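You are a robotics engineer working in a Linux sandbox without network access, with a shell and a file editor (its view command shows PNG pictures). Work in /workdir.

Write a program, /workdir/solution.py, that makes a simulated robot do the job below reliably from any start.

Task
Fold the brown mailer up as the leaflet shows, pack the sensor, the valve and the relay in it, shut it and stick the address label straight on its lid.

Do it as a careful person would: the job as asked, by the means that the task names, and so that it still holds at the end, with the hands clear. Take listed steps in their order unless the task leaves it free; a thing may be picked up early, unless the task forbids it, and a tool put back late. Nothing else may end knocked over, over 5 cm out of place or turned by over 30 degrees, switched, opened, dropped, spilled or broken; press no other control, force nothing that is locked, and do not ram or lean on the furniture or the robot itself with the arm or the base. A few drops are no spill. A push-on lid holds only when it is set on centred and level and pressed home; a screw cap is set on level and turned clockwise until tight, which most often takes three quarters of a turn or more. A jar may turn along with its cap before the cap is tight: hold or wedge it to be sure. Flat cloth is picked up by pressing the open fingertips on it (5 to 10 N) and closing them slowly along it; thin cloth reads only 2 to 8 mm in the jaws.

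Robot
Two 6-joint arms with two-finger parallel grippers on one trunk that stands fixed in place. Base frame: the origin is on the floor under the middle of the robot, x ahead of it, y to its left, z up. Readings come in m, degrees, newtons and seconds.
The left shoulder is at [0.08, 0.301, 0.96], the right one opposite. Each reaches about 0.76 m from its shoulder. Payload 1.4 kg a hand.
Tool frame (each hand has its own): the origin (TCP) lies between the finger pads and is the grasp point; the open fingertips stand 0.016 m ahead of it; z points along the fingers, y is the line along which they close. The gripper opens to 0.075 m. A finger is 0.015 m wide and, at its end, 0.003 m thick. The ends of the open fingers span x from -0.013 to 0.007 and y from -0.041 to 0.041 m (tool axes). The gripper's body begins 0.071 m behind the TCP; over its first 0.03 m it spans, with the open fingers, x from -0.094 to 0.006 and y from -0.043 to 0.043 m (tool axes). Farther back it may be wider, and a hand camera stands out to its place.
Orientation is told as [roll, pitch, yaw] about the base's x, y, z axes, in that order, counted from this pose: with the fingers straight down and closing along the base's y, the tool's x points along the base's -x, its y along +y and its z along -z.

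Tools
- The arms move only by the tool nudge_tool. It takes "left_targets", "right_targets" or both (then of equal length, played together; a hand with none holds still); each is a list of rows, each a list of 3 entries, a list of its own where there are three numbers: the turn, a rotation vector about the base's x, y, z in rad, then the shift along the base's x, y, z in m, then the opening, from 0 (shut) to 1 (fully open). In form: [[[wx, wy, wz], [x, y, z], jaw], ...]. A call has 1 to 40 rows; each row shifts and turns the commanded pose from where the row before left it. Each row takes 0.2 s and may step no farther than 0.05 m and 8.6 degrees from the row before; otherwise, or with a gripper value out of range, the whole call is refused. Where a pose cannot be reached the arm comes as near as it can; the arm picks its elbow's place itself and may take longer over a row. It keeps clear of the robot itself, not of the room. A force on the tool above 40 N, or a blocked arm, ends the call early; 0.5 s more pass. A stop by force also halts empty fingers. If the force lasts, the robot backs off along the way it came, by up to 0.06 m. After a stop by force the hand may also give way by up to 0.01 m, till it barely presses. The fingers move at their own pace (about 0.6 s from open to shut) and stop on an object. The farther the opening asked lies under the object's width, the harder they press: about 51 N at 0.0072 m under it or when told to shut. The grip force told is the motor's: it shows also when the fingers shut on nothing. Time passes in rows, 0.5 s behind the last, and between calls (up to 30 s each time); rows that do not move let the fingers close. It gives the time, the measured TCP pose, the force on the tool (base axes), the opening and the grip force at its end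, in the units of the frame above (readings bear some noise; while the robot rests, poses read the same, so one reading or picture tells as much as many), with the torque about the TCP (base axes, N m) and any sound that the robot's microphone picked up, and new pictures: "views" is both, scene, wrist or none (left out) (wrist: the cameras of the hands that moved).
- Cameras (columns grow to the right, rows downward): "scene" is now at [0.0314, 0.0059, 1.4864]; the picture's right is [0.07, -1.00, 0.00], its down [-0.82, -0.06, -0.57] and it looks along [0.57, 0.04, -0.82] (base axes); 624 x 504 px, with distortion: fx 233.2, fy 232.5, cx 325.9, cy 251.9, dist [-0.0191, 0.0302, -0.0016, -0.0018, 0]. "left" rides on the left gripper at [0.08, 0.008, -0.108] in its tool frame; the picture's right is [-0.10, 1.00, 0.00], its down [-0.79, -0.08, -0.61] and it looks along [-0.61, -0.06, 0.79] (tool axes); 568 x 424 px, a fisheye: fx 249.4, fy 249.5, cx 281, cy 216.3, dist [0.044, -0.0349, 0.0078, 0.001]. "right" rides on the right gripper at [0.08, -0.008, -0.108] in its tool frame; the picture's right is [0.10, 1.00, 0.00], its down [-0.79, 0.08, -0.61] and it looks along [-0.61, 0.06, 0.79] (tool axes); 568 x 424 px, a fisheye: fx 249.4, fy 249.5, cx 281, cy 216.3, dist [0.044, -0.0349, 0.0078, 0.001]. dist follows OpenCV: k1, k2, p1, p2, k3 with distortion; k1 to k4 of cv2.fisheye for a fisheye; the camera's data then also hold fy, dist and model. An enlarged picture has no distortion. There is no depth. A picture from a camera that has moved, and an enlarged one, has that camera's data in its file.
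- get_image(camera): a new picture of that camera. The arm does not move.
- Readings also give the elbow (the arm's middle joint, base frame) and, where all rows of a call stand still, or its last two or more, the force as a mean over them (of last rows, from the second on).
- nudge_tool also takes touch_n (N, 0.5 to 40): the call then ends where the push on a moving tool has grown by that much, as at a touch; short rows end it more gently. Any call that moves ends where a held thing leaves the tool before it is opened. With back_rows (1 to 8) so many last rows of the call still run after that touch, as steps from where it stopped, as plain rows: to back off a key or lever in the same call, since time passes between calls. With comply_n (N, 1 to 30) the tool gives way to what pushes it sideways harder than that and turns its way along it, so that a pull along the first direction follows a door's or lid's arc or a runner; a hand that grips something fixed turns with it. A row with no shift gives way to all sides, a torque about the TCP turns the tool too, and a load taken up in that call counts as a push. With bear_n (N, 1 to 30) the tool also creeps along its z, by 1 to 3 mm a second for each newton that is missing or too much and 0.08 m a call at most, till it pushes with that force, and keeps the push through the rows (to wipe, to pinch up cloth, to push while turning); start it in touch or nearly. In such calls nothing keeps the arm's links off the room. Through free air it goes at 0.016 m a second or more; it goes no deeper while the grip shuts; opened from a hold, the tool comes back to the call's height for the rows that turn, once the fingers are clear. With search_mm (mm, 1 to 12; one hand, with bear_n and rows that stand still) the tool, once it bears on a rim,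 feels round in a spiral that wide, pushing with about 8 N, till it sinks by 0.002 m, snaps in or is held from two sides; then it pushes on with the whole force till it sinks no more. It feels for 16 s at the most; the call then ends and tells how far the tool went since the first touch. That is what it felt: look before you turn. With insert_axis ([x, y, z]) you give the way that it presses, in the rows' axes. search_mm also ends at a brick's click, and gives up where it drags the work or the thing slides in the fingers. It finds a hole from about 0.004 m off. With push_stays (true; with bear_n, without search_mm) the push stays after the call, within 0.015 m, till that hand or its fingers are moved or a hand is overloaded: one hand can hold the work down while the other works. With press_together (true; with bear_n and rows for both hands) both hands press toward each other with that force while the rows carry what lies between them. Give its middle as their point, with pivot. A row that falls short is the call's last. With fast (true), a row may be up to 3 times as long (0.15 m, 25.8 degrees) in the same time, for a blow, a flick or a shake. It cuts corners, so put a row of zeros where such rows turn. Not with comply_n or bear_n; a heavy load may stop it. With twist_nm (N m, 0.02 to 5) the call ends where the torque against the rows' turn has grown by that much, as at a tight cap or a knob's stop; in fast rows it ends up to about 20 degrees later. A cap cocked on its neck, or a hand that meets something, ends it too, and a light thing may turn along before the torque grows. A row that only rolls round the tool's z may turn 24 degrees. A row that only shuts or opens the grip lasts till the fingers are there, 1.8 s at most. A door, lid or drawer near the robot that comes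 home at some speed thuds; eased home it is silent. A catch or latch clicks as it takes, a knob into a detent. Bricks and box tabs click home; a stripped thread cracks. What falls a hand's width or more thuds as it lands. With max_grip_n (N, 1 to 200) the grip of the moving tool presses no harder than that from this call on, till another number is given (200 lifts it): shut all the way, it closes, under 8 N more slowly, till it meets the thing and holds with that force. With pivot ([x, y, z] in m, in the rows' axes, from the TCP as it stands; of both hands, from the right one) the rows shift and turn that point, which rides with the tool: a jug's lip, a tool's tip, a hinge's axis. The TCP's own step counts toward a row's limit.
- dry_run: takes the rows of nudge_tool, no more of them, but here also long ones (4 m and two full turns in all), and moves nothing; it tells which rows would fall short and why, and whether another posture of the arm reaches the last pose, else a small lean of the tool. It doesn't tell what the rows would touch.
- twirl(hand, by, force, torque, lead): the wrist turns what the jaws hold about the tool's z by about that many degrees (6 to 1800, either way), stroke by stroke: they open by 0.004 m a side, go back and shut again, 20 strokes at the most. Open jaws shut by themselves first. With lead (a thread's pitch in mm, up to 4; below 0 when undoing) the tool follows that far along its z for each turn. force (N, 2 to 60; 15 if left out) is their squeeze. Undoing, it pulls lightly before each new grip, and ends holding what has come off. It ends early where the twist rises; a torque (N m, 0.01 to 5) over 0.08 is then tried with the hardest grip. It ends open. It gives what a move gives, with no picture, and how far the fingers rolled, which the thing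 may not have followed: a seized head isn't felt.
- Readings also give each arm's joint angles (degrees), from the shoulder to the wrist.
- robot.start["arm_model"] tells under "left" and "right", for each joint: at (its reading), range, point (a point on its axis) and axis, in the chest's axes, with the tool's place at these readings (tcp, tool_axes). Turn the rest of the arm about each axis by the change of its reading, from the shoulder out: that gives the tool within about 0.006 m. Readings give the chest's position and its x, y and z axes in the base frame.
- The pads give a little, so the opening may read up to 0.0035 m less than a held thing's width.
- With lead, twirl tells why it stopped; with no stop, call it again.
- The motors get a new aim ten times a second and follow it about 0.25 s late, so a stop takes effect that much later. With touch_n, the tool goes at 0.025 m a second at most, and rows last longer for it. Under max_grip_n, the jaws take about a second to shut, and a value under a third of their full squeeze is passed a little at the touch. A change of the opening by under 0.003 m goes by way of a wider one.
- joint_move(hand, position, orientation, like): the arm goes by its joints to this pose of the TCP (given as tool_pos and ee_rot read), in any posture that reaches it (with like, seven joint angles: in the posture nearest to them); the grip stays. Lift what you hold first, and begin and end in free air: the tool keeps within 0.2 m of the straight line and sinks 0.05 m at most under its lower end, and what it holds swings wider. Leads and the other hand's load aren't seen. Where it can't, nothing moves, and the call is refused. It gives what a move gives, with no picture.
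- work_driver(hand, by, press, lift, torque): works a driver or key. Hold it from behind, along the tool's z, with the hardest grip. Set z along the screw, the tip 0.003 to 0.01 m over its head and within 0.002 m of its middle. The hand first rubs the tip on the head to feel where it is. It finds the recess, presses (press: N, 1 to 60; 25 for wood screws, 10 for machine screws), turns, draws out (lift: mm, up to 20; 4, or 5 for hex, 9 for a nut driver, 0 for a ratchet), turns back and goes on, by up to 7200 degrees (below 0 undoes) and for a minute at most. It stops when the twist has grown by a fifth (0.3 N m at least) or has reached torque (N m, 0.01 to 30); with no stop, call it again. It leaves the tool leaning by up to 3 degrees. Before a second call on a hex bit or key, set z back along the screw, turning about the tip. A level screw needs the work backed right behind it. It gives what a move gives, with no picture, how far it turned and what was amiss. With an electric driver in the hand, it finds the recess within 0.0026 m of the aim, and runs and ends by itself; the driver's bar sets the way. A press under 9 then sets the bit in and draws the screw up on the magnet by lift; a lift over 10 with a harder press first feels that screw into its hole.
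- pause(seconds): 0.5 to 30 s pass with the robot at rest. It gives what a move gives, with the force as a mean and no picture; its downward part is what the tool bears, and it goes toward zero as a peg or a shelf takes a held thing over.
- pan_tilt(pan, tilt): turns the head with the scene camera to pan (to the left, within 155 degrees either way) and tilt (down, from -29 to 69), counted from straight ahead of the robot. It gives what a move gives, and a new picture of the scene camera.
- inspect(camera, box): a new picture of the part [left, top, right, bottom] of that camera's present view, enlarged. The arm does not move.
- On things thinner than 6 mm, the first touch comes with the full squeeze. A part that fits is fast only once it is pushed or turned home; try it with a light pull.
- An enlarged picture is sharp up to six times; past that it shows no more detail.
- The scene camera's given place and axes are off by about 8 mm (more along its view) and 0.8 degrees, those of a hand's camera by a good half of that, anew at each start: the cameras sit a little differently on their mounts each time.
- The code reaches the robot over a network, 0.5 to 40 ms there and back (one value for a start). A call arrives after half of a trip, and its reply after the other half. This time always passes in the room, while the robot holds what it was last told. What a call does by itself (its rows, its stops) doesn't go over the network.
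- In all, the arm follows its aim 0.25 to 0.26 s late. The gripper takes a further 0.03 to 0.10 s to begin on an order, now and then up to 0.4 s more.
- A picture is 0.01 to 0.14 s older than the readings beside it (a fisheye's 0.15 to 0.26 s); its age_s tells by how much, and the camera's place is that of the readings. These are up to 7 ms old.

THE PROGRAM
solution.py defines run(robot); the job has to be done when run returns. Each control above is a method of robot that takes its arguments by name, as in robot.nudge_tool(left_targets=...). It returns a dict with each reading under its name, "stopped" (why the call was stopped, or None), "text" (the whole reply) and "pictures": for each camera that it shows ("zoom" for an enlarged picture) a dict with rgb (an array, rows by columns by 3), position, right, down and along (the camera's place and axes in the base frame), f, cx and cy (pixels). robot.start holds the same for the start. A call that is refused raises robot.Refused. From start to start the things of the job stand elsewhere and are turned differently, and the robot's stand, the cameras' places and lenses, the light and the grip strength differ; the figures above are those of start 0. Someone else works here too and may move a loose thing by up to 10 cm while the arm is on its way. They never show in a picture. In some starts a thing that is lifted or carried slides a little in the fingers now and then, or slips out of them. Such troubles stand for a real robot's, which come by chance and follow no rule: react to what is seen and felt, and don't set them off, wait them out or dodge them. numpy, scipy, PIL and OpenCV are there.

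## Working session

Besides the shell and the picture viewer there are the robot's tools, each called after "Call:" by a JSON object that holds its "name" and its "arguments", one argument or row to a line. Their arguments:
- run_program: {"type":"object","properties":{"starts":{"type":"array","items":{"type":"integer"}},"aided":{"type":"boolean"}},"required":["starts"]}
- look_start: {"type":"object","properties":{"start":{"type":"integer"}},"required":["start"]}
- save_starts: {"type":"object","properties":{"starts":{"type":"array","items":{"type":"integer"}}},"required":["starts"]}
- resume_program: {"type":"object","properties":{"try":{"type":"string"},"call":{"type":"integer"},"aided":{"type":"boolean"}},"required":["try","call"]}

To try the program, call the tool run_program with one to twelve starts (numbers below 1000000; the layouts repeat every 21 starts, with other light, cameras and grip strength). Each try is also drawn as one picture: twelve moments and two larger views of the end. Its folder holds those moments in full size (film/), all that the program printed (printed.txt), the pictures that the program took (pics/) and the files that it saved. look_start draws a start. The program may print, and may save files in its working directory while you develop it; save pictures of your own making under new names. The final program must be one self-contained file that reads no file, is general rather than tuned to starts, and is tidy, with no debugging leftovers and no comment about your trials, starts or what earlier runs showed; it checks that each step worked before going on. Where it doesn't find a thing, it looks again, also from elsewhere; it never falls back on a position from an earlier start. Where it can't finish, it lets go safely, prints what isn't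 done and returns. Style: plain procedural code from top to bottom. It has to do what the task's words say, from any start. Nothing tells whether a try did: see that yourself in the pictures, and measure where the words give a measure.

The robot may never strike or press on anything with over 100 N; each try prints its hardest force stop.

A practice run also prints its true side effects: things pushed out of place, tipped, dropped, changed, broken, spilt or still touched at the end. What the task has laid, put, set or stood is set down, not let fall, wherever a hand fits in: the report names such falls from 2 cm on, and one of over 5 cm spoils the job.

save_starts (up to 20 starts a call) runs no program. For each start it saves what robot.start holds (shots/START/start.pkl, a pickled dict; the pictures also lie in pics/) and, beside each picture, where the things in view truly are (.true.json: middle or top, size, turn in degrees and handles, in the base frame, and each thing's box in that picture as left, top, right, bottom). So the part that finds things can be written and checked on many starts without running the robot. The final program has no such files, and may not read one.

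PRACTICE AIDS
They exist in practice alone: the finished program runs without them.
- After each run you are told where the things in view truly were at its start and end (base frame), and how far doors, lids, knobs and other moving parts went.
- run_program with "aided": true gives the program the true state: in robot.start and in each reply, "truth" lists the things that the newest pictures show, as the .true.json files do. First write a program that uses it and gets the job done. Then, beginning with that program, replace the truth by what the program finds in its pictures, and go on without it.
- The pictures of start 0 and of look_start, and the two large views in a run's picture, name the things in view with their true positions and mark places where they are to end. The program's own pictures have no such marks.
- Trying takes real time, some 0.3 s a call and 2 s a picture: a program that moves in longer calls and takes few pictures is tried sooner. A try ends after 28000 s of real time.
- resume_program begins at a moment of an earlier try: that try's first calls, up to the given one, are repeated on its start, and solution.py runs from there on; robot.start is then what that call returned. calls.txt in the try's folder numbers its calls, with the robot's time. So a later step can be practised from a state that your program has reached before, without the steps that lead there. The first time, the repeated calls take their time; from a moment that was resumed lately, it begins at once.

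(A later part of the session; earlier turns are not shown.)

```bash
cd /workdir; cat src/g_parts.py
```

```text
# ---------------------------------------------------------------- the table

def cell(p):
    """The row and column of places in a picture from above."""
    return tuple(np.moveaxis(np.clip((np.asarray(p)[..., :2] - (100, -700)) / 3, 0, (266, 466)).round().astype(int), -1, 0))


def blank_outline(pose):
    return at(pose, np.vstack([points[0][::3] for points, _ in RIMS.values()]))


def spots(places, radius):
    """A picture from above of all that is near some places."""
    free = np.ones((267, 467), np.uint8)
    free[cell(places)] = 0
    return 3 * cv2.distanceTransform(free, cv2.DIST_L2, 5) < radius


def find_table():
    """The table's front and left edge: the first straight borders outward from the blank."""
    log = np.log(from_above(S['view'], scene_camera(S['view']), S['view']['rgb'][..., 0].astype(np.float32)) + 6)
    log = np.ma.array(log, mask=spots(blank_outline(S['box']), 65))
    row, column = cell(at(S['box'], [0, 50, 0]))

    def border(strip):
        step = strip[2:] - strip[:-2]
        step = abs(np.ma.median(step, 1).filled(0)) * (step.count(1) > 70)
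        return 3 * np.argmax(np.r_[step, 1] > 0.1)

    S['front'] = 100 + 3 * (row + 30) - border(log[row + 30::-1, max(column - 130, 0):column + 150])
    first = cell([S['front'] + 30, 0])[0]
    S['edge'] = -700 + 3 * column + border(log[first:first + 150, column:].T)


def on_table(place, inside):
    return S['front'] + inside < place[0] < S['front'] + 680 and S['edge'] - 1000 + inside < place[1] < S['edge'] - inside


def map_room(parts):
    """How far each place is from the things on the table that are neither the blank nor a part."""
    log = np.log(from_above(S['view'], scene_camera(S['view']), S['view']['rgb'].astype(np.float32).mean(2)) + 6)
    busy = abs(cv2.GaussianBlur(log, (0, 0), 1) - cv2.GaussianBlur(log, (0, 0), 2.5)) > 0.05
    x, y = np.mgrid[100:900:3, -700:700:3]
    busy &= (x > S['front'] + 20) & (y < S['edge'] - 20) & (y > S['edge'] - 970)
    floor = np.mgrid[-230:231:6, -124:300:6].reshape(2, -1).T
    floor = np.c_[floor, 0 * floor[:, 0]][FLAT[floor[:, 1] + 150, floor[:, 0] + 250] > 0]
    busy &= ~spots(at(S['box'], floor), 20) & ~spots([p[:3, 3] for p in parts], 70)
    S['room'] = np.minimum(3 * cv2.distanceTransform((~busy).astype(np.uint8), cv2.DIST_L2, 5), 200).round()


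# ---------------------------------------------------------------- finding the parts
# A part's own axes: the origin is on the table under the place to grip, x runs along it.

# The height of each part, its width, and its patches from above: colour, middle, length and width.
PARTS = {'valve': (18, 27, [('dark', 28, 28, 26), ('pale', -14, 56, 27)] + [('dark', x, 8, 8) for x in (-30, -14, 2)]),
         'relay': (21, 28, [('orange', -2.5, 30, 28), ('dark', 15, 5, 28)]),
         'sensor': (17, 42, [('blue', 0, 50, 42), ('pale', 0, 37, 22)])}


def colours(pic):
    """How blue, orange, dark and pale each pixel is, from 0 to 1, beside the table round it."""
    log = np.log(cv2.GaussianBlur(pic['rgb'].astype(np.float32), (0, 0), 0.6) + 6)
    grey = (abs(pic['warm']) < 0.1) & (pic['valid'] > 0)
    grey &= log[..., 1] > np.percentile(log[..., 1][grey], 70) - 0.35
    small = cv2.resize(np.dstack([log[..., 1] * grey, grey]).astype(np.float32), None, fx=0.125, fy=0.125, interpolation=cv2.INTER_AREA)
    total, share = np.moveaxis(cv2.resize(cv2.GaussianBlur(small, (0, 0), 4), grey.shape[::-1]), -1, 0)
    light = log[..., 1] - (total + 0.01 * np.median(log[..., 1][grey])) / (share + 0.01)
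    redder = log[..., 0] - log[..., 1]
    redder = (redder - np.median(redder[grey])) * pic['valid']
    plain = np.interp(abs(pic['warm']), [0.25, 0.4], [1, 0]) * pic['valid']
    maps = dict(blue=np.interp(pic['warm'], [-0.6, -0.35], [1, 0]) * pic['valid'],
                orange=np.interp(redder, [0.24, 0.31], [0, 1]),
                dark=np.interp(light, [-0.8, -0.5], [1, 0]) * plain, pale=np.interp(light, [-0.2, 0.05], [0, 1]) * plain)
    return {k: m.astype(np.float32) for k, m in maps.items()}


def part_picture(name, yaw, foot):
    """The colours of a part as they show on the plane of its top, where its foot appears shifted; 1.5 mm a pixel."""
    patches = PARTS[name][2]
    picture = np.zeros((81, 81), np.uint8)
    for drop, shown in ((foot, [i for i, p in enumerate(patches) if p[3] > 25]), (0, range(len(patches)))):
        for i in shown:
            _, x, length, width = patches[i]
            top = at(turn(Z, yaw), [(x + a * length / 2, b * width / 2, 0) for a in (1, -1) for b in (1, -1)])[:, :2]
            hull = cv2.convexHull(((np.vstack([top, top + drop])[:, ::-1] / 1.5 + 40) * 8).astype(np.int32))
            cv2.fillConvexPoly(picture, hull, 0 if np.any(drop) and patches[i][0] == 'pale' else i + 1, shift=3)
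    return {k: np.isin(picture, [i + 1 for i, p in enumerate(patches) if p[0] == k]).astype(np.float32) for k, *_ in patches}


def without_fingers(h):
    """A picture of a hand's camera, in which the open fingers do not count."""
    pic = picture(h)
    finger = np.vstack([FINGER_EDGE, [(7, 52, -24), (7, 67, -46), (7, 67, -62), (7, 40, -62), (-96, 40, -62), (-72, 67, -46)]])
    for points in (finger, finger * [1, -1, 1], [(x, y, z) for x in (-96, 7) for y in (-50, 0, 50) for z in (-62, -110)]):
        hull = cv2.convexHull(project(pic, at(inv(S[h]['mount']), points)).astype(np.int32))
        cv2.fillConvexPoly(pic['valid'], hull, 0)
    pic['valid'] = cv2.erode(pic['valid'], np.ones((9, 9), np.uint8))
    return pic


def see_part(name, pic, camera, least, near=None):
    """The pose of a part in a picture, where it fits at least so well; or None."""
    height, _, patches = PARTS[name]
    maps = colours(pic)
    _, _, boxes, middles = cv2.connectedComponentsWithStats((from_above(pic, camera, maps[patches[0][0]], height) > 0.5).astype(np.uint8))
    places = [np.array([100 + 3 * i, -700 + 3 * j]) for (*_, area), (j, i) in zip(boxes, middles) if 20 < area < 500]
    if near is not None:
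        places = [p for p in places + [near[:2, 3]] if np.linalg.norm(p - near[:2, 3]) < 130]
    found = [(least, None)]
    for place in [np.r_[p, TABLE + height] for p in places if on_table(p, 20)]:
        x, y = np.mgrid[-105:106:1.5, -105:106:1.5]
        px = project(pic, at(inv(camera), place + np.stack([x, y, 0 * x], -1)))
        seen = {k: sample(m, px) for k, m in maps.items()}
        foot = (camera[:2, 3] - place[:2]) * height / (camera[2, 3] - TABLE)

        def fit(yaw):
            score = 0
            for k, shape in part_picture(name, yaw, foot).items():
                weight, rim = (0.4, 0) if k == 'pale' else (1, 4)
                shape = shape - 0.6 * (cv2.dilate(shape, np.ones((2 * rim + 1, 2 * rim + 1))) - shape)
                worth = np.sqrt(shape.clip(0).sum())
                score = score + np.dstack([cv2.matchTemplate(seen[k], shape, cv2.TM_CCORR) / worth, np.full((61, 61), worth)]) * weight
            _, best, _, (j, i) = cv2.minMaxLoc(score[..., 0] / score[..., 1])
            return best, place[0] + 1.5 * (i - 30), place[1] + 1.5 * (j - 30), yaw

        rough = max(fit(yaw) for yaw in range(0, 360, 15))[3]
        best, x, y, yaw = max(fit(rough + d) for d in range(-9, 10, 3))
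        debug('part', name, round(best, 2), round(x), round(y), yaw)
        found.append((best, flat_pose(x, y, yaw)))
    return max(found, key=lambda f: f[0])[1]


def find_parts(*names):
    """Finds parts with the scene camera: on the left first, then all over the table with the arms aside."""
    missing = list(names)
    for least in (0.55, 0.42):
        for x, y, half in ((480, 270, 340), (480, 330, 300), (450, 0, 250), (480, -300, 320), (680, 150, 300)):
            pic = enlarged([x, y, TABLE], half)
            for name in list(missing):
                part = see_part(name, pic, scene_camera(pic), least)
                if part is not None:
                    S['parts'][name] = part
                    missing.remove(name)
            if not missing:
                return
            travel(**{h: [aside(h)] for h in SIDE})
    raise Failed('the %s is not to be seen' % missing[0])


# ---------------------------------------------------------------- carrying the parts

HAND = np.array([(x, y, z) for x in (-96, -45, 7) for y in (-48, 48) for z in (-62, -84)] + [(0, -42, 16), (0, 42, 16)]
                + [(x, 0, -120) for x in (50, 80, 105)] + [(x, y, z) for x in (-80, -10) for y in (-35, 35) for z in (-140, -200, -260)])
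SLOTS = {'valve': (-49, 19), 'relay': (49, -19), 'sensor': (0, 0)}  # where each lies in the box, and how the hand leans there


def gripping(pose, slant, up=0, **more):
    """The way of fingers that have a part between them; they slant along its x axis."""
    return aim([0, 0, 11.5 + up], [sin(slant), 0, -cos(slant)], Y, [0, 0, 8], frame=pose, **more)


def unhindered(h, ways):
    """Whether a hand passes these ways clear of the standing box, the feeder, the leaflet and what stands beside the table."""
    path = [ways[0]] + [w for a, b in zip(ways, ways[1:]) for w in between(h, a, {**b, 'free': True}, 45)]
    points = np.vstack([at(w['pose'], HAND) for w in path])
    x, y, z = at(inv(S['box']), points).T
    near_box = (abs(x) < 105) & (abs(y) < 72) & (z < 85) | (abs(x) < 150) & (y > 50) & (y < 110) & (z < 260)
    crowded = (S['room'][cell(points)] < 6) & (z < np.where(points[:, 0] > S['front'] + 480, 300, 90))
    beside = (points[:, 1] > S['edge'] + 20) & (points[:, 0] > S['front'] + 160) & (z < 260)
    return all(leeway(h, w['pose']) > 4 for w in ways) and not np.any(crowded | beside | near_box & (S['folds'].get('back', 0) > 45))


def route_to(goal, slant):
    """The ways that take a held part over its place; into the box they lead over the left wall."""
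    if goal[2, 3] < TABLE + 1:
        return [gripping(goal, slant, 60)]
    level = S['box'] @ flat_pose(0, 0, 90, 0)
    return [gripping(S['box'] @ flat_pose(-215, -10, 90, 0), slant, 90), gripping(level @ shift(0, -at(inv(S['box']), goal[:3, 3])[0], 0), slant, 90)]


def plan_grip(name, goal):
    """The hand, the part's pose as the jaws will turn it, and the slant, with which it can go to a goal; or None."""
    boxed = goal[2, 3] > TABLE + 1
    options = [(abs(skew) + abs(slant - (35 if boxed else 15)) / 2 + 25 * (spin % 180 > 0) + 60 * (h == 'right'), h, spin + skew, slant)
               for h in (['left'] if boxed else SIDE) for spin in range(0, 360, 90 if name == 'relay' and not boxed else 180)
               for skew in (0, 12, -12, 24, -24) for slant in (range(30, 46, 5) if boxed else range(0, 61, 10))]
    for _, h, spin, slant in sorted(options):
        part = S['parts'][name] @ turn(Z, spin)
        ways = [ready(h), gripping(part, slant, 60), gripping(part, slant), gripping(part, slant, 60)] + route_to(goal, slant)[:1]
        if unhindered(h, ways + [gripping(goal, slant)] * (not boxed)):
            return h, part, slant


def drag_part(name, goal):
    """Drags a part that cannot be gripped toward a goal, with shut fingers on its top."""
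    place = S['parts'][name][:3, 3]
    toward = unit((goal[:3, 3] - place) * [1, 1, 0])
    length = np.clip(np.linalg.norm(goal[:2, 3] - place[:2]), 40, 100)
    radial = np.degrees(np.arctan2(place[1] - 300, place[0] - 60))
    for slant, swing in ((slant, swing) for swing in (0, -25, 25, -50, 50) for slant in (30, 45, 60)):
        ways = [aim(place + along * toward + (PARTS[name][0] + up) * Z, sin(slant) * at(turn(Z, radial + swing), X) - cos(slant) * Z,
                    at(turn(Z, radial + swing), Y), [6, 0, 16], force * (0.5 * toward - Z), np.eye(4), jaw=0)
                for along, up, force in ((50, 80, 0), (0, 20, 0), (0, 0, 0), (0, 0, 4), (length, 0, 4), (length, 0, 0), (length + 10, 60, 0))]
        if unhindered('left', [ready('left')] + ways):
            travel(left=[ready('left')] + ways[:2])
            move(step=10, left=ways[2:])
            travel(left=[ready('left')])
            return
    raise Failed('the %s is out of reach' % name)


def come_over(name, goal):
    """Brings a hand over a part and follows the part if it has moved; returns the grip, or None where there is none."""
    for _ in range(3):
        plan = plan_grip(name, goal)
        if plan is None:
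            return None
        h, part, slant = plan
        debug('carry', name, h, slant, round(heading(part)))
        travel(**{h: [ready(h), gripping(part, slant, 60, jaw=OPEN)]})
        seen = see_part(name, without_fingers(h), hand_camera(h), 0.35, part)
        debug('seen', None if seen is None else ((inv(S['parts'][name]) @ seen)[:2, 3], round(wrap(heading(seen) - heading(S['parts'][name]), 180))))
        if seen is not None and np.linalg.norm((seen - part)[:2, 3]) < 15 and abs(wrap(heading(seen) - heading(S['parts'][name]), 180)) < 15:
            return h, shift(*(seen - part)[:2, 3], 0) @ part, slant
        travel(**{h: [ready(h), parked(h)]})
        find_parts(name)
    plan = plan_grip(name, goal)
    if plan is not None:
        travel(**{plan[0]: [ready(plan[0]), gripping(*plan[1:], 60, jaw=OPEN)]})
    return plan


def lower(h, goal, slant):
    """Lowers a held part onto its place, and tries a little to each side where it lands on something."""
    for aside in (0, 7, -7):
        place = goal @ shift(0, aside, 0)
        move(step=12, **{h: [gripping(place, slant, 30)]})
        settle(h, close=3, tries=2)
        move(step=6, **{h: [gripping(place, slant), gripping(place, slant, force=-Z)]})
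        rep(h, 'down')
        if miss(h)[2] < 8:
            break
    move(rest=2, **{h: [gripping(place, slant, jaw=gap(h) + 8)]})
    S['carried'] = None
    move(step=12, **{h: [gripping(place, slant, 25)]})


def carry(name, goal):
    """Picks a part up and sets it down at a goal; tells whether it got there."""
    plan = come_over(name, goal)
    if plan is None:
        return False
    h, part, slant = plan
    width = PARTS[name][1]
    move(step=12, **{h: [gripping(part, slant, 30, jaw=width + 30), gripping(part, slant)]})
    move(rest=3, **{h: [gripping(part, slant, jaw=0)]})
    S['carried'] = plan
    rep(h, 'grip')
    move(step=15, **{h: [gripping(part, slant, 60)]})
    route = route_to(goal, slant)
    for passed, w in enumerate(route + [None]):
        if gap(h) < 10:
            S['carried'] = None
            travel(**{h: [S[h]['way']] + route[:passed][::-1] + [ready(h)]})
            return False
        if w:
            travel(**{h: [w]})
    lower(h, goal, slant)
    move(step=15, **{h: route[-1:]})
    travel(**{h: route[::-1] + [ready(h)]})
    return True


def free_place(name, taken):
    """A pose near the left arm, away from the places that are taken."""
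    others = [p[:3, 3] for other, p in S['parts'].items() if other != name]
    x, y = np.mgrid[100:900:3, -700:700:3]
    free = ~taken & (S['room'] > 70) & (x > S['front'] + 60) & (y < S['edge'] - 55) & (np.hypot(x - 60, y - 300) < 620)
    for p in others:
        free &= np.hypot((x - p[0]) / 105, (y - p[1]) / 85) > 1
    if not free.any():
        raise Failed('there is no room for the %s' % name)
    best = np.argmin(np.where(free, np.hypot(x - 520, y - 330), 1e9))
    return flat_pose(x.flat[best], y.flat[best], 0)


def put_aside(name, taken):
    """Sets a part down near the left arm, or drags it closer where there is no grip for that."""
    goal = free_place(name, taken)
    if plan_grip(name, goal) is None:
        drag_part(name, goal)
    else:
        carry(name, goal)


def clear_away(taken):
    """Takes the parts off the places that the blank and the hands need."""
    for _ in range(10):
        name = next((name for name, part in S['parts'].items() if taken[cell(part[:3, 3])]), None)
        if name is None:
            return
        put_aside(name, cv2.dilate(taken.astype(np.uint8), np.ones((7, 7))) > 0)
        park()
        find_parts(*PARTS)
    raise Failed('the parts cannot be cleared away')


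def in_box(part):
    x, y, _ = at(inv(S['box']), part[:3, 3])
    return abs(x) < 85 and abs(y) < 58


def pack(name):
    """Lays a part in its place in the box."""
    x, lean = SLOTS[name]
    for _ in range(6):
        find_parts(name)
        if in_box(S['parts'][name]):
            return
        goal = S['box'] @ flat_pose(x, 2, 90, CARD + abs(lean) / 5) @ turn(X, lean, 11.5 * Z)
        if plan_grip(name, goal) is None:
            put_aside(name, spots(area(S['box'], 170, -130, 400), 60))
            done = False
        else:
            done = carry(name, goal)
        check(5, lid=4)
        pic = enlarged(at(S['box'], [0, 0, 20]), 200)
        part = see_part(name, pic, scene_camera(pic), 0.3, goal)
        debug('packed', name, done, None if part is None else (at(inv(S['box']), part[:3, 3])[:2], round(heading(inv(S['box']) @ part))), parts_truth())
        if done and part is not None and in_box(part):
            S['parts'][name] = part
            return
    raise Failed('the %s cannot be packed' % name)


# ---------------------------------------------------------------- bringing the blank into place

MIDDLE = shift(0, 35, 0)  # the point round which it is turned


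def area(pose, half, near, far):
    """Points all over an oblong before the mailer's pose."""
    return at(pose, [(x, y, 0) for x in np.linspace(-half, half, half // 6) for y in np.linspace(near, far, (far - near) // 12)])


def crowding(points, wanted):
    return np.sum((wanted - S['room'][cell(points)]).clip(0) ** 2) / wanted ** 2


def work_pose():
    """Where the blank can be folded with room for the hands, and with the fewest parts in the way."""
    def cost(pose):
        x, y = pose[:2, 3]
        hands = np.vstack([area(pose, 320, -55, 85), area(pose, 190, -85, 200)])
        return 30 * crowding(hands, 10) + 10 * crowding(blank_outline(pose), 10) + abs(y) + 3 * max(y + 400 - S['edge'], 0) - x

    return min((flat_pose(max(x, S['front'] + 78), y, -90) for x in (383, 389, 395) for y in range(-100, 141, 10)), key=cost)


def swept_by(route):
    """The points that the blank's outline passes on a route of (x, y, yaw) of its middle."""
    stations = np.vstack([np.linspace(a, b, 10) for a, b in zip(route, route[1:])])
    outline = blank_outline(inv(MIDDLE))[::2, :2] @ [1, 1j]
    points = outline * np.exp(1j * np.radians(stations[:, 2:])) + (stations[:, :2] @ [1, 1j])[:, None]
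    return np.stack([points.real, points.imag], -1).reshape(-1, 2)


def station(pose):
    return np.array([*(pose @ MIDDLE)[:2, 3], heading(pose)])


def plan_route(goal):
    """The route to a pose that keeps the blank off the feeder and the leaflet, straight or by way of a place to turn."""
    a, b = station(S['box']), station(goal)
    short = wrap(b[2] - a[2])
    routes = []
    for spin in [short] + [short - 360 * np.sign(short)] * bool(abs(short) > 100):
        end = np.r_[b[:2], a[2] + spin]
        routes += [np.array([a, end])] + [np.array([a] + [(x, y, a[2] + t * spin) for t in turns] + [end])
                                         for x in range(int(b[0]) - 30, int(b[0]) + 60, 30) for y in range(-120, 151, 30)
                                         for turns in ([0], [0.5], [1], [0, 1])]
    return min(routes, key=lambda r: crowding(swept_by(r), 18) / (len(r) - 1) + len(r) + abs(np.diff(r, axis=0)).sum() / 100)


def slide(goal):
    """Drags the blank toward (x, y, yaw) with the shut fingers of both hands, turning it by 50 degrees at the most."""
    start = station(S['box'])
    spin = wrap(goal[2] - start[2])
    path = np.r_[goal[:2] - start[:2], spin] / (abs(spin) // 50 + 1)

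    def pressing(h, t, down, drag=0):
        s = SIDE[h]
        places = [at(flat_pose(*(start + u * path)[:2], (u - 0.5) * path[2]), [0, 100 * s, CARD + 1]) for u in (t, t + 0.01)]
        radial = (places[0] - [60, 300 * s, 0]) * [1, 1, 0]
        fingers = unit(radial) * np.clip((np.linalg.norm(radial) - 420) / 250, 0, 0.8) - Z
        return aim(places[0], fingers, at(turn(Z, (t - 0.5) * path[2]), Y), frame=np.eye(4), jaw=0,
                   force=down * (drag * unit(places[1] - places[0]) - Z))

    travel(**{h: [shifted(pressing(h, 0, 0), 90 * Z, jaw=0), shifted(pressing(h, 0, 0), 20 * Z)] for h in SIDE})
    move(step=8, **{h: [pressing(h, 0, 0), pressing(h, 0, 7)] for h in SIDE})
    move(step=15, rest=1, **{h: [pressing(h, t, 7, 0.55) for t in np.linspace(0, 1, 6)] for h in SIDE})
    lift(left=0, right=0)
    S['box'] = flat_pose(*(start + path)) @ inv(MIDDLE)
    park()
    look(moved=25, half=330)


def slide_to(stop, slack):
    for _ in range(7):
        off = stop - station(S['box'])
        if max(np.linalg.norm(off[:2]) / 12, abs(wrap(off[2])) / 3.5) < slack:
            return
        slide(stop)
    raise Failed('the blank does not slide into place')


def place_blank():
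    """Clears the parts away and slides the blank to where it is to be folded."""
    goal = S['place'] = work_pose()
    route = plan_route(goal)
    debug('route', route)
    later = S['later'] = shutting_pose(goal)
    hands = np.vstack([area(goal, 285, -45, 20), area(goal, 170, -130, 125), area(later, 165, -130, 400), blank_outline(goal)])
    clear_away(spots(swept_by(route), 55) | spots(hands, 50))
    for stop in route[1:-1]:
        slide_to(stop, 2)
    slide_to(route[-1], 1)


def shutting_pose(pose):
    """Where the box is packed and shut."""
    x = max(418, S['front'] + 72)
    y = min(range(-100, 141, 10), key=lambda y: 30 * crowding(area(flat_pose(x, y, -90), 125, -85, 85), 10) + abs(y - np.interp(pose[1, 3], [20, 60], [-30, 10])))
    return flat_pose(x, y, -90)


def drag_box(goal):
    """Takes the box to a pose by its front wall."""
    for _ in range(3):
        if np.linalg.norm((goal - S['box'])[:2, 3]) < 10 and abs(wrap(heading(goal) - heading(S['box']))) < 2.5:
            return
        h = 'left' if S['box'][1, 3] > 60 else 'right'
        hold = on_front_wall(h, 0)
        travel(**{h: [idle(hold, 90, jaw=36), idle(hold, 45)]})
        move(step=12, **{h: [hold] + [{**hold, 'jaw': 0}] * 4})
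        pull = 0.6 * unit((goal - S['box'])[:3, 3])
        S['box'] = goal
        move(step=10, rest=1, **{h: [{**on_front_wall(h, 0), 'force': pull}]})
        lift(90, **{h: 36})
        park()
        look(moved=8, unsure={'lid': 4})


def on_front_wall(h, down):
    return aim([-30 * SIDE[h], -61, 42], [0.45 * SIDE[h], 0, -1], SIDE[h] * Y, force=-down * Z)
```

```bash
cd /workdir; cat src/h_lid.py src/i_label.py src/j_job.py
```

```text
# ---------------------------------------------------------------- shutting the lid

CORNER = 40  # how far from the tuck flap's crease the fingertips lie
TUCK = 114  # how far the tuck flap is creased
SHUT = 85  # from this angle on the lid counts as shut
SQUEEZE = 134  # how far it is bent while the lid comes down; it clears the front wall from 105 degrees on


def lid_angle():
    return fold('back') + fold('lid') - 90


def panel(name, lid, **more):
    """The pose of a panel with the lid at an angle from upright; in the end the back wall gives way."""
    back = np.interp(lid, [20, 50], [S['folds']['back'], 88])
    return S['box'] @ panel_poses({**S['folds'], 'back': back, 'lid': lid + 90 - back, **more})[name]


def backed(w, by, **more):
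    """The same way, drawn back along the fingers."""
    return shifted(w, -by * Z, np.zeros(3), frame=w['pose'], **more)


def steer(h, hold, ways, step=8):
    """Like pinned, but after each way the command is corrected by what the hand has missed it by."""
    for w in ways:
        pinned(h, hold, [w], step)
        debug('steer', miss(h), S['box'][:3, :3].T @ S[h]['trim'][:3])
        S[h]['trim'][:3] = np.clip(S[h]['trim'][:3] - 0.6 * S['box'][:3, :3] @ miss(h), -30, 30)


def on_wing(h, angle, down=0):
    """The way that pinches a wing of the upright lid."""
    s, name = SIDE[h], 'wing' + LETTER[h]
    w = aim([-116 * s, 194, CARD / 2], [s * sin(62), -cos(62), 0], -s * Z, frame=panel(name, lid_angle(), **{name: angle}), jaw=0)
    return {**w, 'force': -down * Z}


def turn_wings():
    """Pinches both wings and turns them in, one after the other."""
    first = {h: on_wing(h, max(18, fold('wing' + LETTER[h]))) for h in SIDE}
    travel(**{h: [shifted(w, [-90 * SIDE[h], -5, 45], jaw=56), shifted(w, [-42 * SIDE[h], 3, 20])] for h, w in first.items()})
    move(step=12, **{h: [shifted(w)] for h, w in first.items()})
    for h in SIDE:
        settle(h, close=2, tries=2)
    move(rest=2, **{h: [w] for h, w in first.items()})
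    rep('left', 'pinch'); rep('right', 'pinch')
    require(min(map(gap, SIDE)) > 0.8, 'the fingers have missed a wing')
    there = (60, 80, 100, 115, 115, 100, 80, 55)
    angles = [(a, a) for a in (25, 40)] + [(a, 40) for a in there] + [(55, a) for a in there]
    move(step=14, **{h: [on_wing(h, pair[i], 1) for pair in angles] for i, h in enumerate(SIDE)})
    move(step=15, **{h: [on_wing(h, 55)] + [backed(on_wing(h, 55), 0, jaw=30)] * 2 + [backed(on_wing(h, 55), 50)] for h in SIDE})
    S['folds'].update(wingL=55, wingR=55)
    park()


def round_wing(h, angle, effort=1):
    """The way of one finger on a wing's outer face, while the other one comes behind the lid."""
    s = SIDE[h]
    along, normal = -s * X * cos(angle) + Z * sin(angle), s * X * sin(angle) + Z * cos(angle)
    place = [-82.7 * s, 186, CARD / 2] + 40 * along - 2 * normal
    jaw = place[2] + np.interp(angle, [90, 135], [12, 2])
    force = np.interp(angle, [50, 100, 140, 170], [0, 5, 5, 0]) * s * X + np.interp(angle, [50, 70, 100], [0, 1, 0]) * Z
    return aim(place, [s * sin(70), -cos(70), 0], -s * Z, [-6, -s * jaw / 2, 16], effort * force, panel('lid', lid_angle()), jaw=jaw)


def flatten_wing(h):
    """Squeezes a wing flat onto the lid, so that it then stays square to it."""
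    s, g = SIDE[h], OTHER[h]
    hold = aim([30 * s, -61, 42], [-0.45 * s, 0, -1], -s * Y, force=-14 * Z, jaw=0)
    rest = S['folds']['wing' + LETTER[h]]
    first = round_wing(h, rest - 12, 0)
    travel(**{h: [shifted(first, [-55 * s, -8, 12], jaw=first['jaw']), shifted(first, -10 * s * X)], g: [idle(hold, 90, jaw=30), idle(hold, 40)]})
    move(step=10, **{h: [first], g: [idle(hold)] + [idle(hold, jaw=0)] * 3 + [hold]})
    steer(h, hold, [round_wing(h, a) for a in np.linspace(rest + 10, 135, 5)], 9)
    pinned(h, hold, [round_wing(h, 150), shifted(round_wing(h, 178), -8 * s * X, jaw=0)] + [shifted(round_wing(h, 178), -8 * s * X, jaw=0)] * 3, 9)
    rep(h, 'flat')
    S[h]['trim'] = np.zeros(6)
    pinned(h, hold, [shifted(round_wing(h, a, 0), -8 * s * X, jaw=round_wing(h, a)['jaw']) for a in (165, 145, 125, 105)] + [
        shifted(round_wing(h, 90, 0), [-15 * s, -5, 0], jaw=70), shifted(round_wing(h, 90, 0), [-70 * s, -5, 20])], 14)
    lift(90, **{g: 30})
    S['folds']['wing' + LETTER[h]] = 95
    park()


def on_rim(h):
    """The way of shut fingers that hold the box down by the top of a side wall."""
    s = SIDE[h]
    return aim([-90 * s, -25, 69], [s * sin(42), 0.25, -cos(42)], -X, [3, 2.5 * s, 16], -17 * Z, jaw=0)


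def hold_rim():
    hold = on_rim('right')
    travel(right=[shifted(backed(hold, 70), -30 * Y, jaw=0), idle(hold, 10)])
    settle('right', close=1)
    move(step=8, right=[idle(hold), hold])
    return hold


def turn_tuck(hold):
    """Pinches the tuck flap and turns it forward, while the lid leans back to give the wrist room."""
    upright = lid_angle()

    def pinch(lid, tuck, push=0):
        return aim([-38, 274, CARD / 2], [sin(40), -cos(40), 0], -Z, frame=panel('tuck', lid, tuck=tuck), jaw=0) | {
            'force': -push * panel('lid', lid)[:3, 2]}

    first = pinch(upright - 4, max(24, fold('tuck')))
    travel(left=[shifted(first, [-80, -10, 45], jaw=60), shifted(first, [-30, -6, 42])])
    move(step=10, left=[first | {'jaw': None}])
    settle('left', close=2, tries=2)
    move(rest=2, left=[first])
    rep('left', 'pinch')
    require(gap('left') > 0.8, 'the fingers have missed the tuck flap')
    back = next(a for a in range(-24, -46, -2) if margin('left', pinch(a, TUCK + 2)['pose']) > 1 or a < -42)
    pinned('left', hold, [pinch(upright + t * (back - upright), t * (TUCK + 2), 1.5 + 1.5 * t) for t in np.linspace(0.3, 1, 7)], 10)
    rep('left', 'turned %d' % back); peek('turned', c=(0, 40, 110), half=200)
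    rest = 0.56 * TUCK - 7
    pinned('left', hold, [pinch(back + t * (25 - back), TUCK + t * (rest - 22 - TUCK), 3 - 4.5 * t) for t in np.linspace(0.2, 1, 5)], 14)
    free = backed(pinch(8, rest), 0, jaw=30)
    pinned('left', hold, [pinch(8, rest), free, free, backed(free, 55), shifted(backed(free, 55), -60 * X)], 15)
    S['folds'].update(lid=98 - S['folds']['back'], tuck=rest)


def tip_lid(hold):
    """Pushes the lid forward from behind, so that it stays within the arm's reach."""
    def behind(lid, force=0):
        return aim([-58, 222, -7], [sin(70), -cos(70), 0], -Z, force=force * Z, frame=panel('lid', lid), jaw=0)

    start = lid_angle() - 7
    travel(left=[shifted(behind(start), [-55, -8, 12], jaw=0)])
    pinned('left', hold, [behind(start)] + [behind(a, 2) for a in np.linspace(start + 12, 52, 5)], 12)
    rep('left', 'tipped')
    pinned('left', hold, [behind(a) for a in (45, 30, 15)] + [shifted(behind(15), [-70, 0, 30])], 15)
    S['folds']['lid'] = 112 - S['folds']['back']
    lift(right=0)


def astride(place, lean, point, force, jaw):
    """The way of the left hand, which comes from the side and has its fingers one behind the other."""
    return aim(place, 1.8 * X + Y * sin(lean) - Z * cos(lean), Y * cos(lean) + Z * sin(lean), point, force, jaw=jaw)


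def on_corner(lid, tuck, effort=1):
    """The way with one fingertip on the lid and one on the tuck flap, and the crease between them close to the palm."""
    L, T = (inv(S['box']) @ panel(name, lid, tuck=tuck) for name in ('lid', 'tuck'))
    rear, front = at(L, [25, 239 - CORNER, -0.5]), at(T, [25, 239 + CORNER, -0.5])
    push = np.interp(tuck, [S['folds']['tuck'], TUCK], [0, 3.5])
    force = push * T[:3, 2] + (180 - push * (CORNER + 115 * cos(tuck))) / (115 - CORNER) * L[:3, 2] - 0.5 * push * L[:3, 1]
    return astride((rear + front) / 2, max(lid + tuck / 2 - 90, -50), [6, 0, 16], effort * force, np.linalg.norm(rear - front))


def on_lid(lid, lean, force, jaw=OPEN):
    """The way of the rear fingertip on the lid, which pushes square to it."""
    T = inv(S['box']) @ panel('lid', lid)
    return astride(at(T, [25, 239 - CORNER, -0.5]), lean, [6, jaw / 2, 16], force * T[:3, 2], jaw)


def tuck_in(hold):
    """Takes the corner of lid and tuck flap between the fingers, and swings it down till the flap is in the box."""
    lid, tuck = lid_angle() + 2, S['folds']['tuck'] + 8
    first = on_corner(lid, tuck, 0)
    travel(left=[shifted(first, [-80, 0, 45], jaw=first['jaw']), shifted(first, [-10, 10, 30])])
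    move(step=10, left=[shifted(first, [0, 4, 4])])
    settle('left', close=2)
    trim = S['left']['trim'].copy()
    for t in np.linspace(0, 1, 6):
        now = max(lid, 30 + 14 * t)
        pinned('left', hold, [on_corner(now, tuck + t * (SQUEEZE - tuck))])
        debug('steer', miss('left'), S['box'][:3, :3].T @ S['left']['trim'][:3])
        along = panel('lid', now)[:3, 1]
        off = S['box'][:3, :3] @ miss('left')
        S['left']['trim'][:3] -= 0.6 * (off - along * min(off @ along, 0))
    pinned('left', hold, [on_corner(max(a, lid), SQUEEZE) for a in (52, 58, 64)], 6)
    rep('left'); peek('swing', c=(0, 20, 90), half=170)
    S['left']['trim'] = trim
    pinned('left', hold, [on_lid(70, 25, 3, 56), on_lid(73, 8, 3, 62), on_lid(78, -8, 4, 66)], 6)
    rep('left'); peek('let go', c=(0, 20, 90), half=170)


def press_lid(hold):
    pinned('left', hold, [on_lid(90, -10, 6, 66), on_lid(90, -10, 11, 66)], 6)
    rep('left', 'pressed'); peek('pressed', c=(0, 20, 60), half=150)
    lift(120, left=66, right=0)
    S['folds'].update(lid=181 - fold('back'), tuck=85)


def see_lid():
    """Measures from the side how far the lid is shut."""
    def folds(lid):
        return {**S['folds'], 'lid': lid + 90 - fold('back'), 'tuck': 85 if lid > 66 else 48}

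    travel(left=[aim([-125, 0, 170], X - Z, Y, jaw=OPEN)], right=[parked('right') | {'jaw': None}])
    pic = without_fingers('left')
    T, worth = inv(hand_camera('left')) @ S['box'], (pic['brown'] - 0.4) * pic['valid']
    S['folds'] = folds(max(range(10, 92, 3), key=lambda lid: (mailer_mask(pic, T, panel_poses(folds(lid))) * worth).sum()))
    debug('lid', lid_angle())
    look('left', 6, dict(back=3, lid=5, tuck=6))
    S['left']['local'] = np.zeros(6)
    travel(left=[parked('left')])
    look(moved=8, needed=False)

# ---------------------------------------------------------------- the label
# Its own axes: the origin is its middle, x runs from its free end toward the feeder, z up.

FEEDER = 75.0  # its height
PINCH = 18  # how much of the label goes between the fingers
DROOP = 11  # how far its other end then hangs down


def best_places(score, count):
    """The highest peaks of a stack of score maps, as (score, map, row, column)."""
    top, peaks = score.max(0), []
    for _ in range(count):
        i, j = np.unravel_index(top.argmax(), top.shape)
        peaks.append((top[i, j], score[:, i, j].argmax(), i, j))
        cv2.circle(top, (int(j), int(i)), 15, -9, -1)
    return peaks


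def label_guesses(pic):
    """Places where a pale oblong lies on a dark block."""
    grey = from_above(pic, scene_camera(pic), pic['rgb'].astype(np.float32).mean(2), FEEDER)
    grey = np.clip(grey / np.median(grey[60:160, 130:330]), 0.5, 0.9)
    x, y = np.mgrid[-105:106:3, -105:106:3]
    yaws, score = range(-60, 61, 6), []
    for yaw in yaws:
        u, v = x * cos(yaw) + y * sin(yaw), abs(y * cos(yaw) - x * sin(yaw))
        pale, dark = (abs(u) < 43) & (v < 28), (u > -10) & (u < 75) & (v < 54) & ((u > 49) | (v > 34))
        score.append(cv2.filter2D(grey, -1, pale / pale.sum() - dark / dark.sum()))
    guesses = [flat_pose(100 + 3 * i, -700 + 3 * j, yaws[k], TABLE + FEEDER) for s, k, i, j in best_places(np.array(score), 12) if s > 0.2]
    return [guess for guess in guesses if on_table(guess[:3, 3], 0)][:2]


def fit_label(pic, camera, guess, least):
    """The pose of a label in its plane, where at least that share of its pale rim shows; or None."""
    t = np.linspace(-0.9, 0.9, 20)[:, None]
    sides = ((45 * X, 30 * Y), (-45 * X, 30 * Y), (30 * Y, 45 * X), (-30 * Y, 45 * X))
    rim, out = np.vstack([a + t * b for a, b in sides]), np.vstack([unit(a) + 0 * t for a, _ in sides])
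    J = np.column_stack([out[:, :2], np.radians(np.cross(rim, out)[:, 2])])
    grey = np.log(pic['rgb'].astype(np.float32).mean(2) + 10)
    for reach in (14, 9, 5, 3, 2, 2):
        steps = np.arange(-reach - 1, reach + 1.1, 0.25)
        line = sample(grey, project(pic, at(inv(camera) @ guess, rim[:, None] + steps[:, None] * out[:, None])))
        fall = (line[:, :-8] - line[:, 8:]).clip(0) * (line[:, :-8] > np.percentile(line, 75) - 0.3)
        fall *= np.minimum.accumulate(line[:, ::-1] < line.max(1, keepdims=True) - 0.1, 1)[:, ::-1][:, 8:] + 0.5
        steps = steps[4:-4]
        weight = (fall - 0.6 * fall.max(1, keepdims=True)).clip(0) * (abs(steps - steps[fall.argmax(1), None]) < 2)
        offset, good = weight @ steps / (weight.sum(1) + 1e-9), fall.max(1) > 0.18
        fit = least_squares(lambda v: np.r_[(J @ v - offset)[good], v / 20], np.zeros(3), loss='cauchy', f_scale=reach / 3)
        guess = guess @ flat_pose(*fit.x, 0)
    debug('label', guess[:3, 3], round(heading(guess), 1), (abs(fit.fun[:-3]) < 1.2).sum())
    return guess if (abs(fit.fun[:-3]) < 1.2).sum() > least * len(rim) else None


def find_label():
    travel(right=[aside('right')])
    for pan, tilt in ((0, 58), (-25, 55), (-40, 48)):
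        S['view'] = prepare(dict(call('pan_tilt', pan=pan, tilt=tilt)['pictures']['scene']))
        for guess in label_guesses(S['view']):
            pic = enlarged(guess[:3, 3], 130)
            label = fit_label(pic, scene_camera(pic), guess, 0.55)
            if label is not None:
                return label
    raise Failed('the label is not to be seen')


def by_label(label, grasp, pitch, **more):
    """The way of the right hand that pinches the label's free end, which is bent up by the pitch."""
    slant, sign = grasp
    return aim([0, 0, 0], [cos(slant), sin(slant), 0], sign * Z, frame=label @ shift(PINCH - 45, 0, 0) @ turn(Y, pitch), **more)


def on_the_lid():
    """The pose that the label is to have, as the leaflet shows it."""
    return S['box'] @ flat_pose(18, 65 * cos(fold('back')) - 1, 90, 68)


def best_pitch(label, grasp, liked, shifts):
    """How good a pinch is for the right arm, also when it is shifted, and its best pitch."""
    def merit(pitch):
        poses = [by_label(label @ shift(p), grasp, pitch)['pose'] for p in shifts]
        x, y, z = at(inv(S['box']) @ poses[0], HAND).T
        blocked = np.any((abs(x) < 110) & (abs(y) < 85) & (z < 85) & (np.linalg.norm(HAND, axis=1) > 50))
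        return 5 * min(8, *[leeway('right', pose, 165) for pose in poses]) - 100 * blocked - abs(pitch - liked) / 2

    return max((merit(pitch), pitch) for pitch in range(24, 55, 3))


def plan_pinch(label):
    """The grasp with which the label can be both taken and laid, and the pitch at either end."""
    plans = []
    for grasp in ((slant, sign) for sign in (1, -1) for slant in range(-25, 26, 5)):
        first = best_pitch(label, grasp, 24, ((0, 0, 0), (-40, 0, 75), (14, 0, 90)))
        last = best_pitch(on_the_lid(), grasp, 39, ((0, 0, 12), (-30, 0, 14), (20, 0, 70)))
        plans.append((first[0] + last[0] - abs(grasp[0]) / 2, grasp, first[1], last[1]))
    debug('pinch', max(plans))
    return max(plans)[1:]


def take_label():
    """Pinches the label's free end and peels it off the feeder."""
    label = find_label()
    grasp, pitch, later = plan_pinch(label)
    over = by_label(label @ shift(-40, 0, 75), grasp, pitch, jaw=36)
    travel(right=[parked('right'), over])
    seen = fit_label(picture('right'), hand_camera('right'), label, 0.33)
    if seen is None:
        require(np.linalg.norm((find_label() - label)[:2, 3]) < 6, 'the label has moved')
        travel(right=[parked('right'), over])
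    else:
        label = shift((seen - label)[:3, 3]) @ label
    w = by_label(label, grasp, pitch)
    approach('right', [backed(w, 45), backed(w, 25)])
    move(step=8, right=[w])
    move(rest=2, right=[{**w, 'jaw': 0}])
    rep('right')
    x, y, _ = at(inv(label) @ tool_pose('right'), TIP)
    move(step=6, right=[by_label(label @ shift(x, 0, z), grasp, pitch) for x, z in ((2, 15), (7, 32), (14, 50), (14, 90))])
    travel(right=[{**over, 'jaw': 0}])
    require(fit_label(picture('right'), hand_camera('right'), label, 0.33) is None, 'the label has stayed on the feeder')
    S['pinch'] = grasp, later, x + 45, y


def lay_label():
    """Sets the label's far edge on the lid, and lays the label down from there."""
    grasp, pitch, depth, across = S['pinch']
    free = 90 - depth

    def held(height, above=0):
        along = depth - PINCH + free - np.sqrt(free ** 2 - height ** 2)
        return by_label(on_the_lid() @ shift(along, across, height + above), grasp, pitch)

    touch = free * sin(pitch + np.degrees(DROOP / free))
    travel(right=[held(touch, 45)])
    approach('right', [shifted(held(touch, 34), [10, -8, 0]), held(touch, 14)])
    rep('right')
    last = held(12)
    move(step=4, right=[held(touch, 4)] + [held(height) for height in np.linspace(touch, 12, 5)])
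    S['pinch'] = None
    rep('right'); peek('laid', c=(0, 0, 68), half=130)
    hold = aim([24, 2, 0], [0, -sin(40), -cos(40)], X, [6, 0, 16], -8 * Z, on_the_lid(), jaw=0)
    travel(left=[shifted(idle(hold, 70), -40 * X, jaw=0), idle(hold, 15)])
    move(step=6, left=[idle(hold), hold])
    move(step=4, right=[{**last, 'jaw': 10}] * 2 + [shifted(last, -12 * Y)])
    move(step=5, right=[shifted(last, [0, -30, 2]), shifted(last, [10, -35, 50])])
    lift(30, left=0)


def press_label():
    """Presses the label on with both fingertips, from its middle outward, and measures how it lies."""
    def tips(x, jaw, up=0, force=0):
        return aim([x, 0, 1 + up], 0.35 * X - Z, Y, force=-force * Z, frame=on_the_lid(), jaw=jaw)

    hold = on_rim('left')
    travel(left=[idle(hold, 30), idle(hold, 10)])
    move(step=8, left=[idle(hold), hold])
    travel(right=[tips(0, 20, 60), tips(0, 20, 10)])
    settle('right', close=1.5)
    spots = [(x, jaw) for jaw in (20, 50) for x in (0, 13, 26, 38, -13, -26, -38)]
    move(step=15, right=[tips(*spot, *dab) for spot in spots for dab in ((8, 0), (0, 0), (0, 7), (0, 0), (8, 0))])
    lift(left=0, right=50)
    see_lid()
    pic = enlarged(on_the_lid()[:3, 3], 130)
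    label = fit_label(pic, scene_camera(pic), on_the_lid(), 0.5)
    peek('end', c=(0, 0, 68), half=130)
    require(label is not None, 'the label is not to be seen on the lid')
    off = inv(on_the_lid()) @ label
    print('The label lies %.0f mm and %.1f degrees off its place.' % (np.linalg.norm(off[:2, 3]), abs(heading(off))))
    require(lid_angle() > SHUT, 'the lid has opened')


# ---------------------------------------------------------------- the job

def survey():
    travel(**{h: [aside(h)] for h in SIDE})
    calibrate(*find_mailer())
    S['view'] = picture('scene')
    look(moved=3, half=330)
    find_table()
    S['parts'] = {}
    find_parts(*PARTS)
    map_room(S['parts'].values())


def fold_back_ear(h):
    crease_back_ear(h)
    check(**{'back_ear' + LETTER[h]: 35})
    require(fold('back_ear' + LETTER[h]) > 70, 'a back ear does not stay up')


def fold_front_wall():
    if fold('front') < 6:
        start_front_crease()
        check(front=4)
        require(fold('front') > 5, 'the front wall does not stay off the table')
    crease_front()
    check(front=8, front_earL=15, front_earR=15)
    require(fold('front') > 72, 'the front wall does not stay up')


def fold_front_ear(h):
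    crease_front_ear(h)
    check(front=3, **{'front_ear' + LETTER[h]: 35})
    require(fold('front_ear' + LETTER[h]) > 65, 'a front ear does not stay in')


def first_hand():
    return 'right' if S['place'][1, 3] > 35 else 'left'


def raise_first_flap():
    h = first_hand()
    crease_side(h)
    lift(**{h: OPEN, OTHER[h]: 36})
    check(**{'outer' + LETTER[h]: 18})
    require(fold('outer' + LETTER[h]) > 28, 'a side flap does not stay up')


def fold_side(first):
    h = first_hand() if first else OTHER[first_hand()]
    if fold('top' + LETTER[h]) == 0:
        S['clicked'] = roll_side(h, raise_back(OTHER[h]) if first else crease_side(h))
    check(10, back=4, lid=3)
    if not S['clicked']:
        S['clicked'] = press_side(h)
        require(check(back=3, lid=3) > 0.62 or S['clicked'], 'a side wall does not stay down')


def place_box():
    S['place'] = S['later']
    drag_box(S['place'])


def fold_wings():
    turn_wings()
    check(10, lid=4, wingL=15, wingR=15)
    require(min(fold('wingL'), fold('wingR')) > 35, 'a wing does not stay in')


def fold_wing(h):
    flatten_wing(h)
    check(10, lid=4, **{'wing' + LETTER[h]: 15})
    require(fold('wing' + LETTER[h]) > 80, 'a wing does not stay square to the lid')


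def fold_tuck():
    hold = hold_rim()
    turn_tuck(hold)
    tip_lid(hold)
    check(12, back=3, lid=6, tuck=6)
    require(fold('tuck') > 35, 'the tuck flap does not stay bent')


def shut_lid():
    hold = hold_rim()
    if lid_angle() < 68:
        tuck_in(hold)
    else:
        travel(left=[shifted(on_lid(lid_angle(), -10, 0, 66), [-20, 0, 60], jaw=66)])
    press_lid(hold)
    see_lid()
    require(lid_angle() > SHUT, 'the lid does not stay shut')


def stick_label():
    if S['pinch']:
        lay_label()
    press_label()


# Each step: what it does, its function and arguments, and the folds that are unsure when it has failed.
STEPS = (('finding the things', survey, [], []),
         ('placing the blank', place_blank, [], []),
         ('the left back ear', fold_back_ear, ['left'], ['back_earL']),
         ('the front wall', fold_front_wall, [], ['front', 'front_earL', 'front_earR']),
         ('the right back ear', fold_back_ear, ['right'], ['back_earR']),
         ('the left front ear', fold_front_ear, ['left'], ['front_earL']),
         ('the right front ear', fold_front_ear, ['right'], ['front_earR']),
         ('the first side flap', raise_first_flap, [], ['outerL', 'outerR']),
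         ('the first side wall', fold_side, [True], ['back']),
         ('the second side wall', fold_side, [False], ['back']),
         ('placing the box', place_box, [], []),
         *[('packing the ' + name, pack, [name], []) for name in SLOTS],
         ('placing the packed box', place_box, [], []),
         ('the wings', fold_wings, [], ['lid', 'wingL', 'wingR']),
         ('the left wing', fold_wing, ['left'], ['wingL']),
         ('the right wing', fold_wing, ['right'], ['wingR']),
         ('the tuck flap', fold_tuck, [], ['lid', 'tuck']),
         ('shutting the lid', shut_lid, [], []),
         ('taking the label', take_label, [], []),
         ('sticking the label on', stick_label, [], []))


def withdraw():
    """Puts a carried part back, lets go of the card and parks the hands; the label stays between the fingers."""
    for h in SIDE:
        S[h].update(trim=np.zeros(6), local=np.zeros(6))
        S[h]['way'] = way(tool_pose(h))
    if S['carried'] and gap(S['carried'][0]) > 10:
        h, part, slant = S['carried']
        move(step=15, **{h: [shifted(S[h]['way'], max(0, 100 - where(h)[2]) * Z), gripping(part, slant, 90)]})
        lower(h, part, slant)
    ways = {}
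    for h in SIDE:
        w = {**S[h]['way'], 'jaw': 0 if h == 'right' and S['pinch'] else min(gap(h) + 18, OPEN)}
        up = np.clip(220 - where(h)[2], 0, 120)
        ways[h] = [w] * 3 + [backed(w, up / 4), shifted(backed(w, up / 4), [-up / 3 * SIDE[h], 0, up])]
    move(step=15, **ways)
    travel(**{h: [parked(h) | {'jaw': None}] for h in SIDE})


def look_anew(unsure):
    """Finds the mailer and its unsure folds again, and brings it back to its place."""
    if fold('lid') > 15 and not unsure:
        look(moved=15, unsure={'lid': 10}, needed=False)
        see_lid()
    elif S['place'] is not None:
        check(15, **dict.fromkeys(unsure, 35))
        if apart(S['box'], S['place']) > 45 and fold('front') > 70:
            drag_box(S['place'])
        elif apart(S['box'], S['place']) > 45 and S['folds']:
            slide_to(station(S['place']), 1)


def attempt(step, arguments, unsure):
    """Does a step, three times at the most; tells whether it worked."""
    for again in (False, True, True):
        try:
            if again:
                withdraw()
                look_anew(unsure)
            step(*arguments)
            return True
        except Exception as trouble:
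            debug(traceback.format_exc())
            print('Trouble:', trouble)
    return False
```

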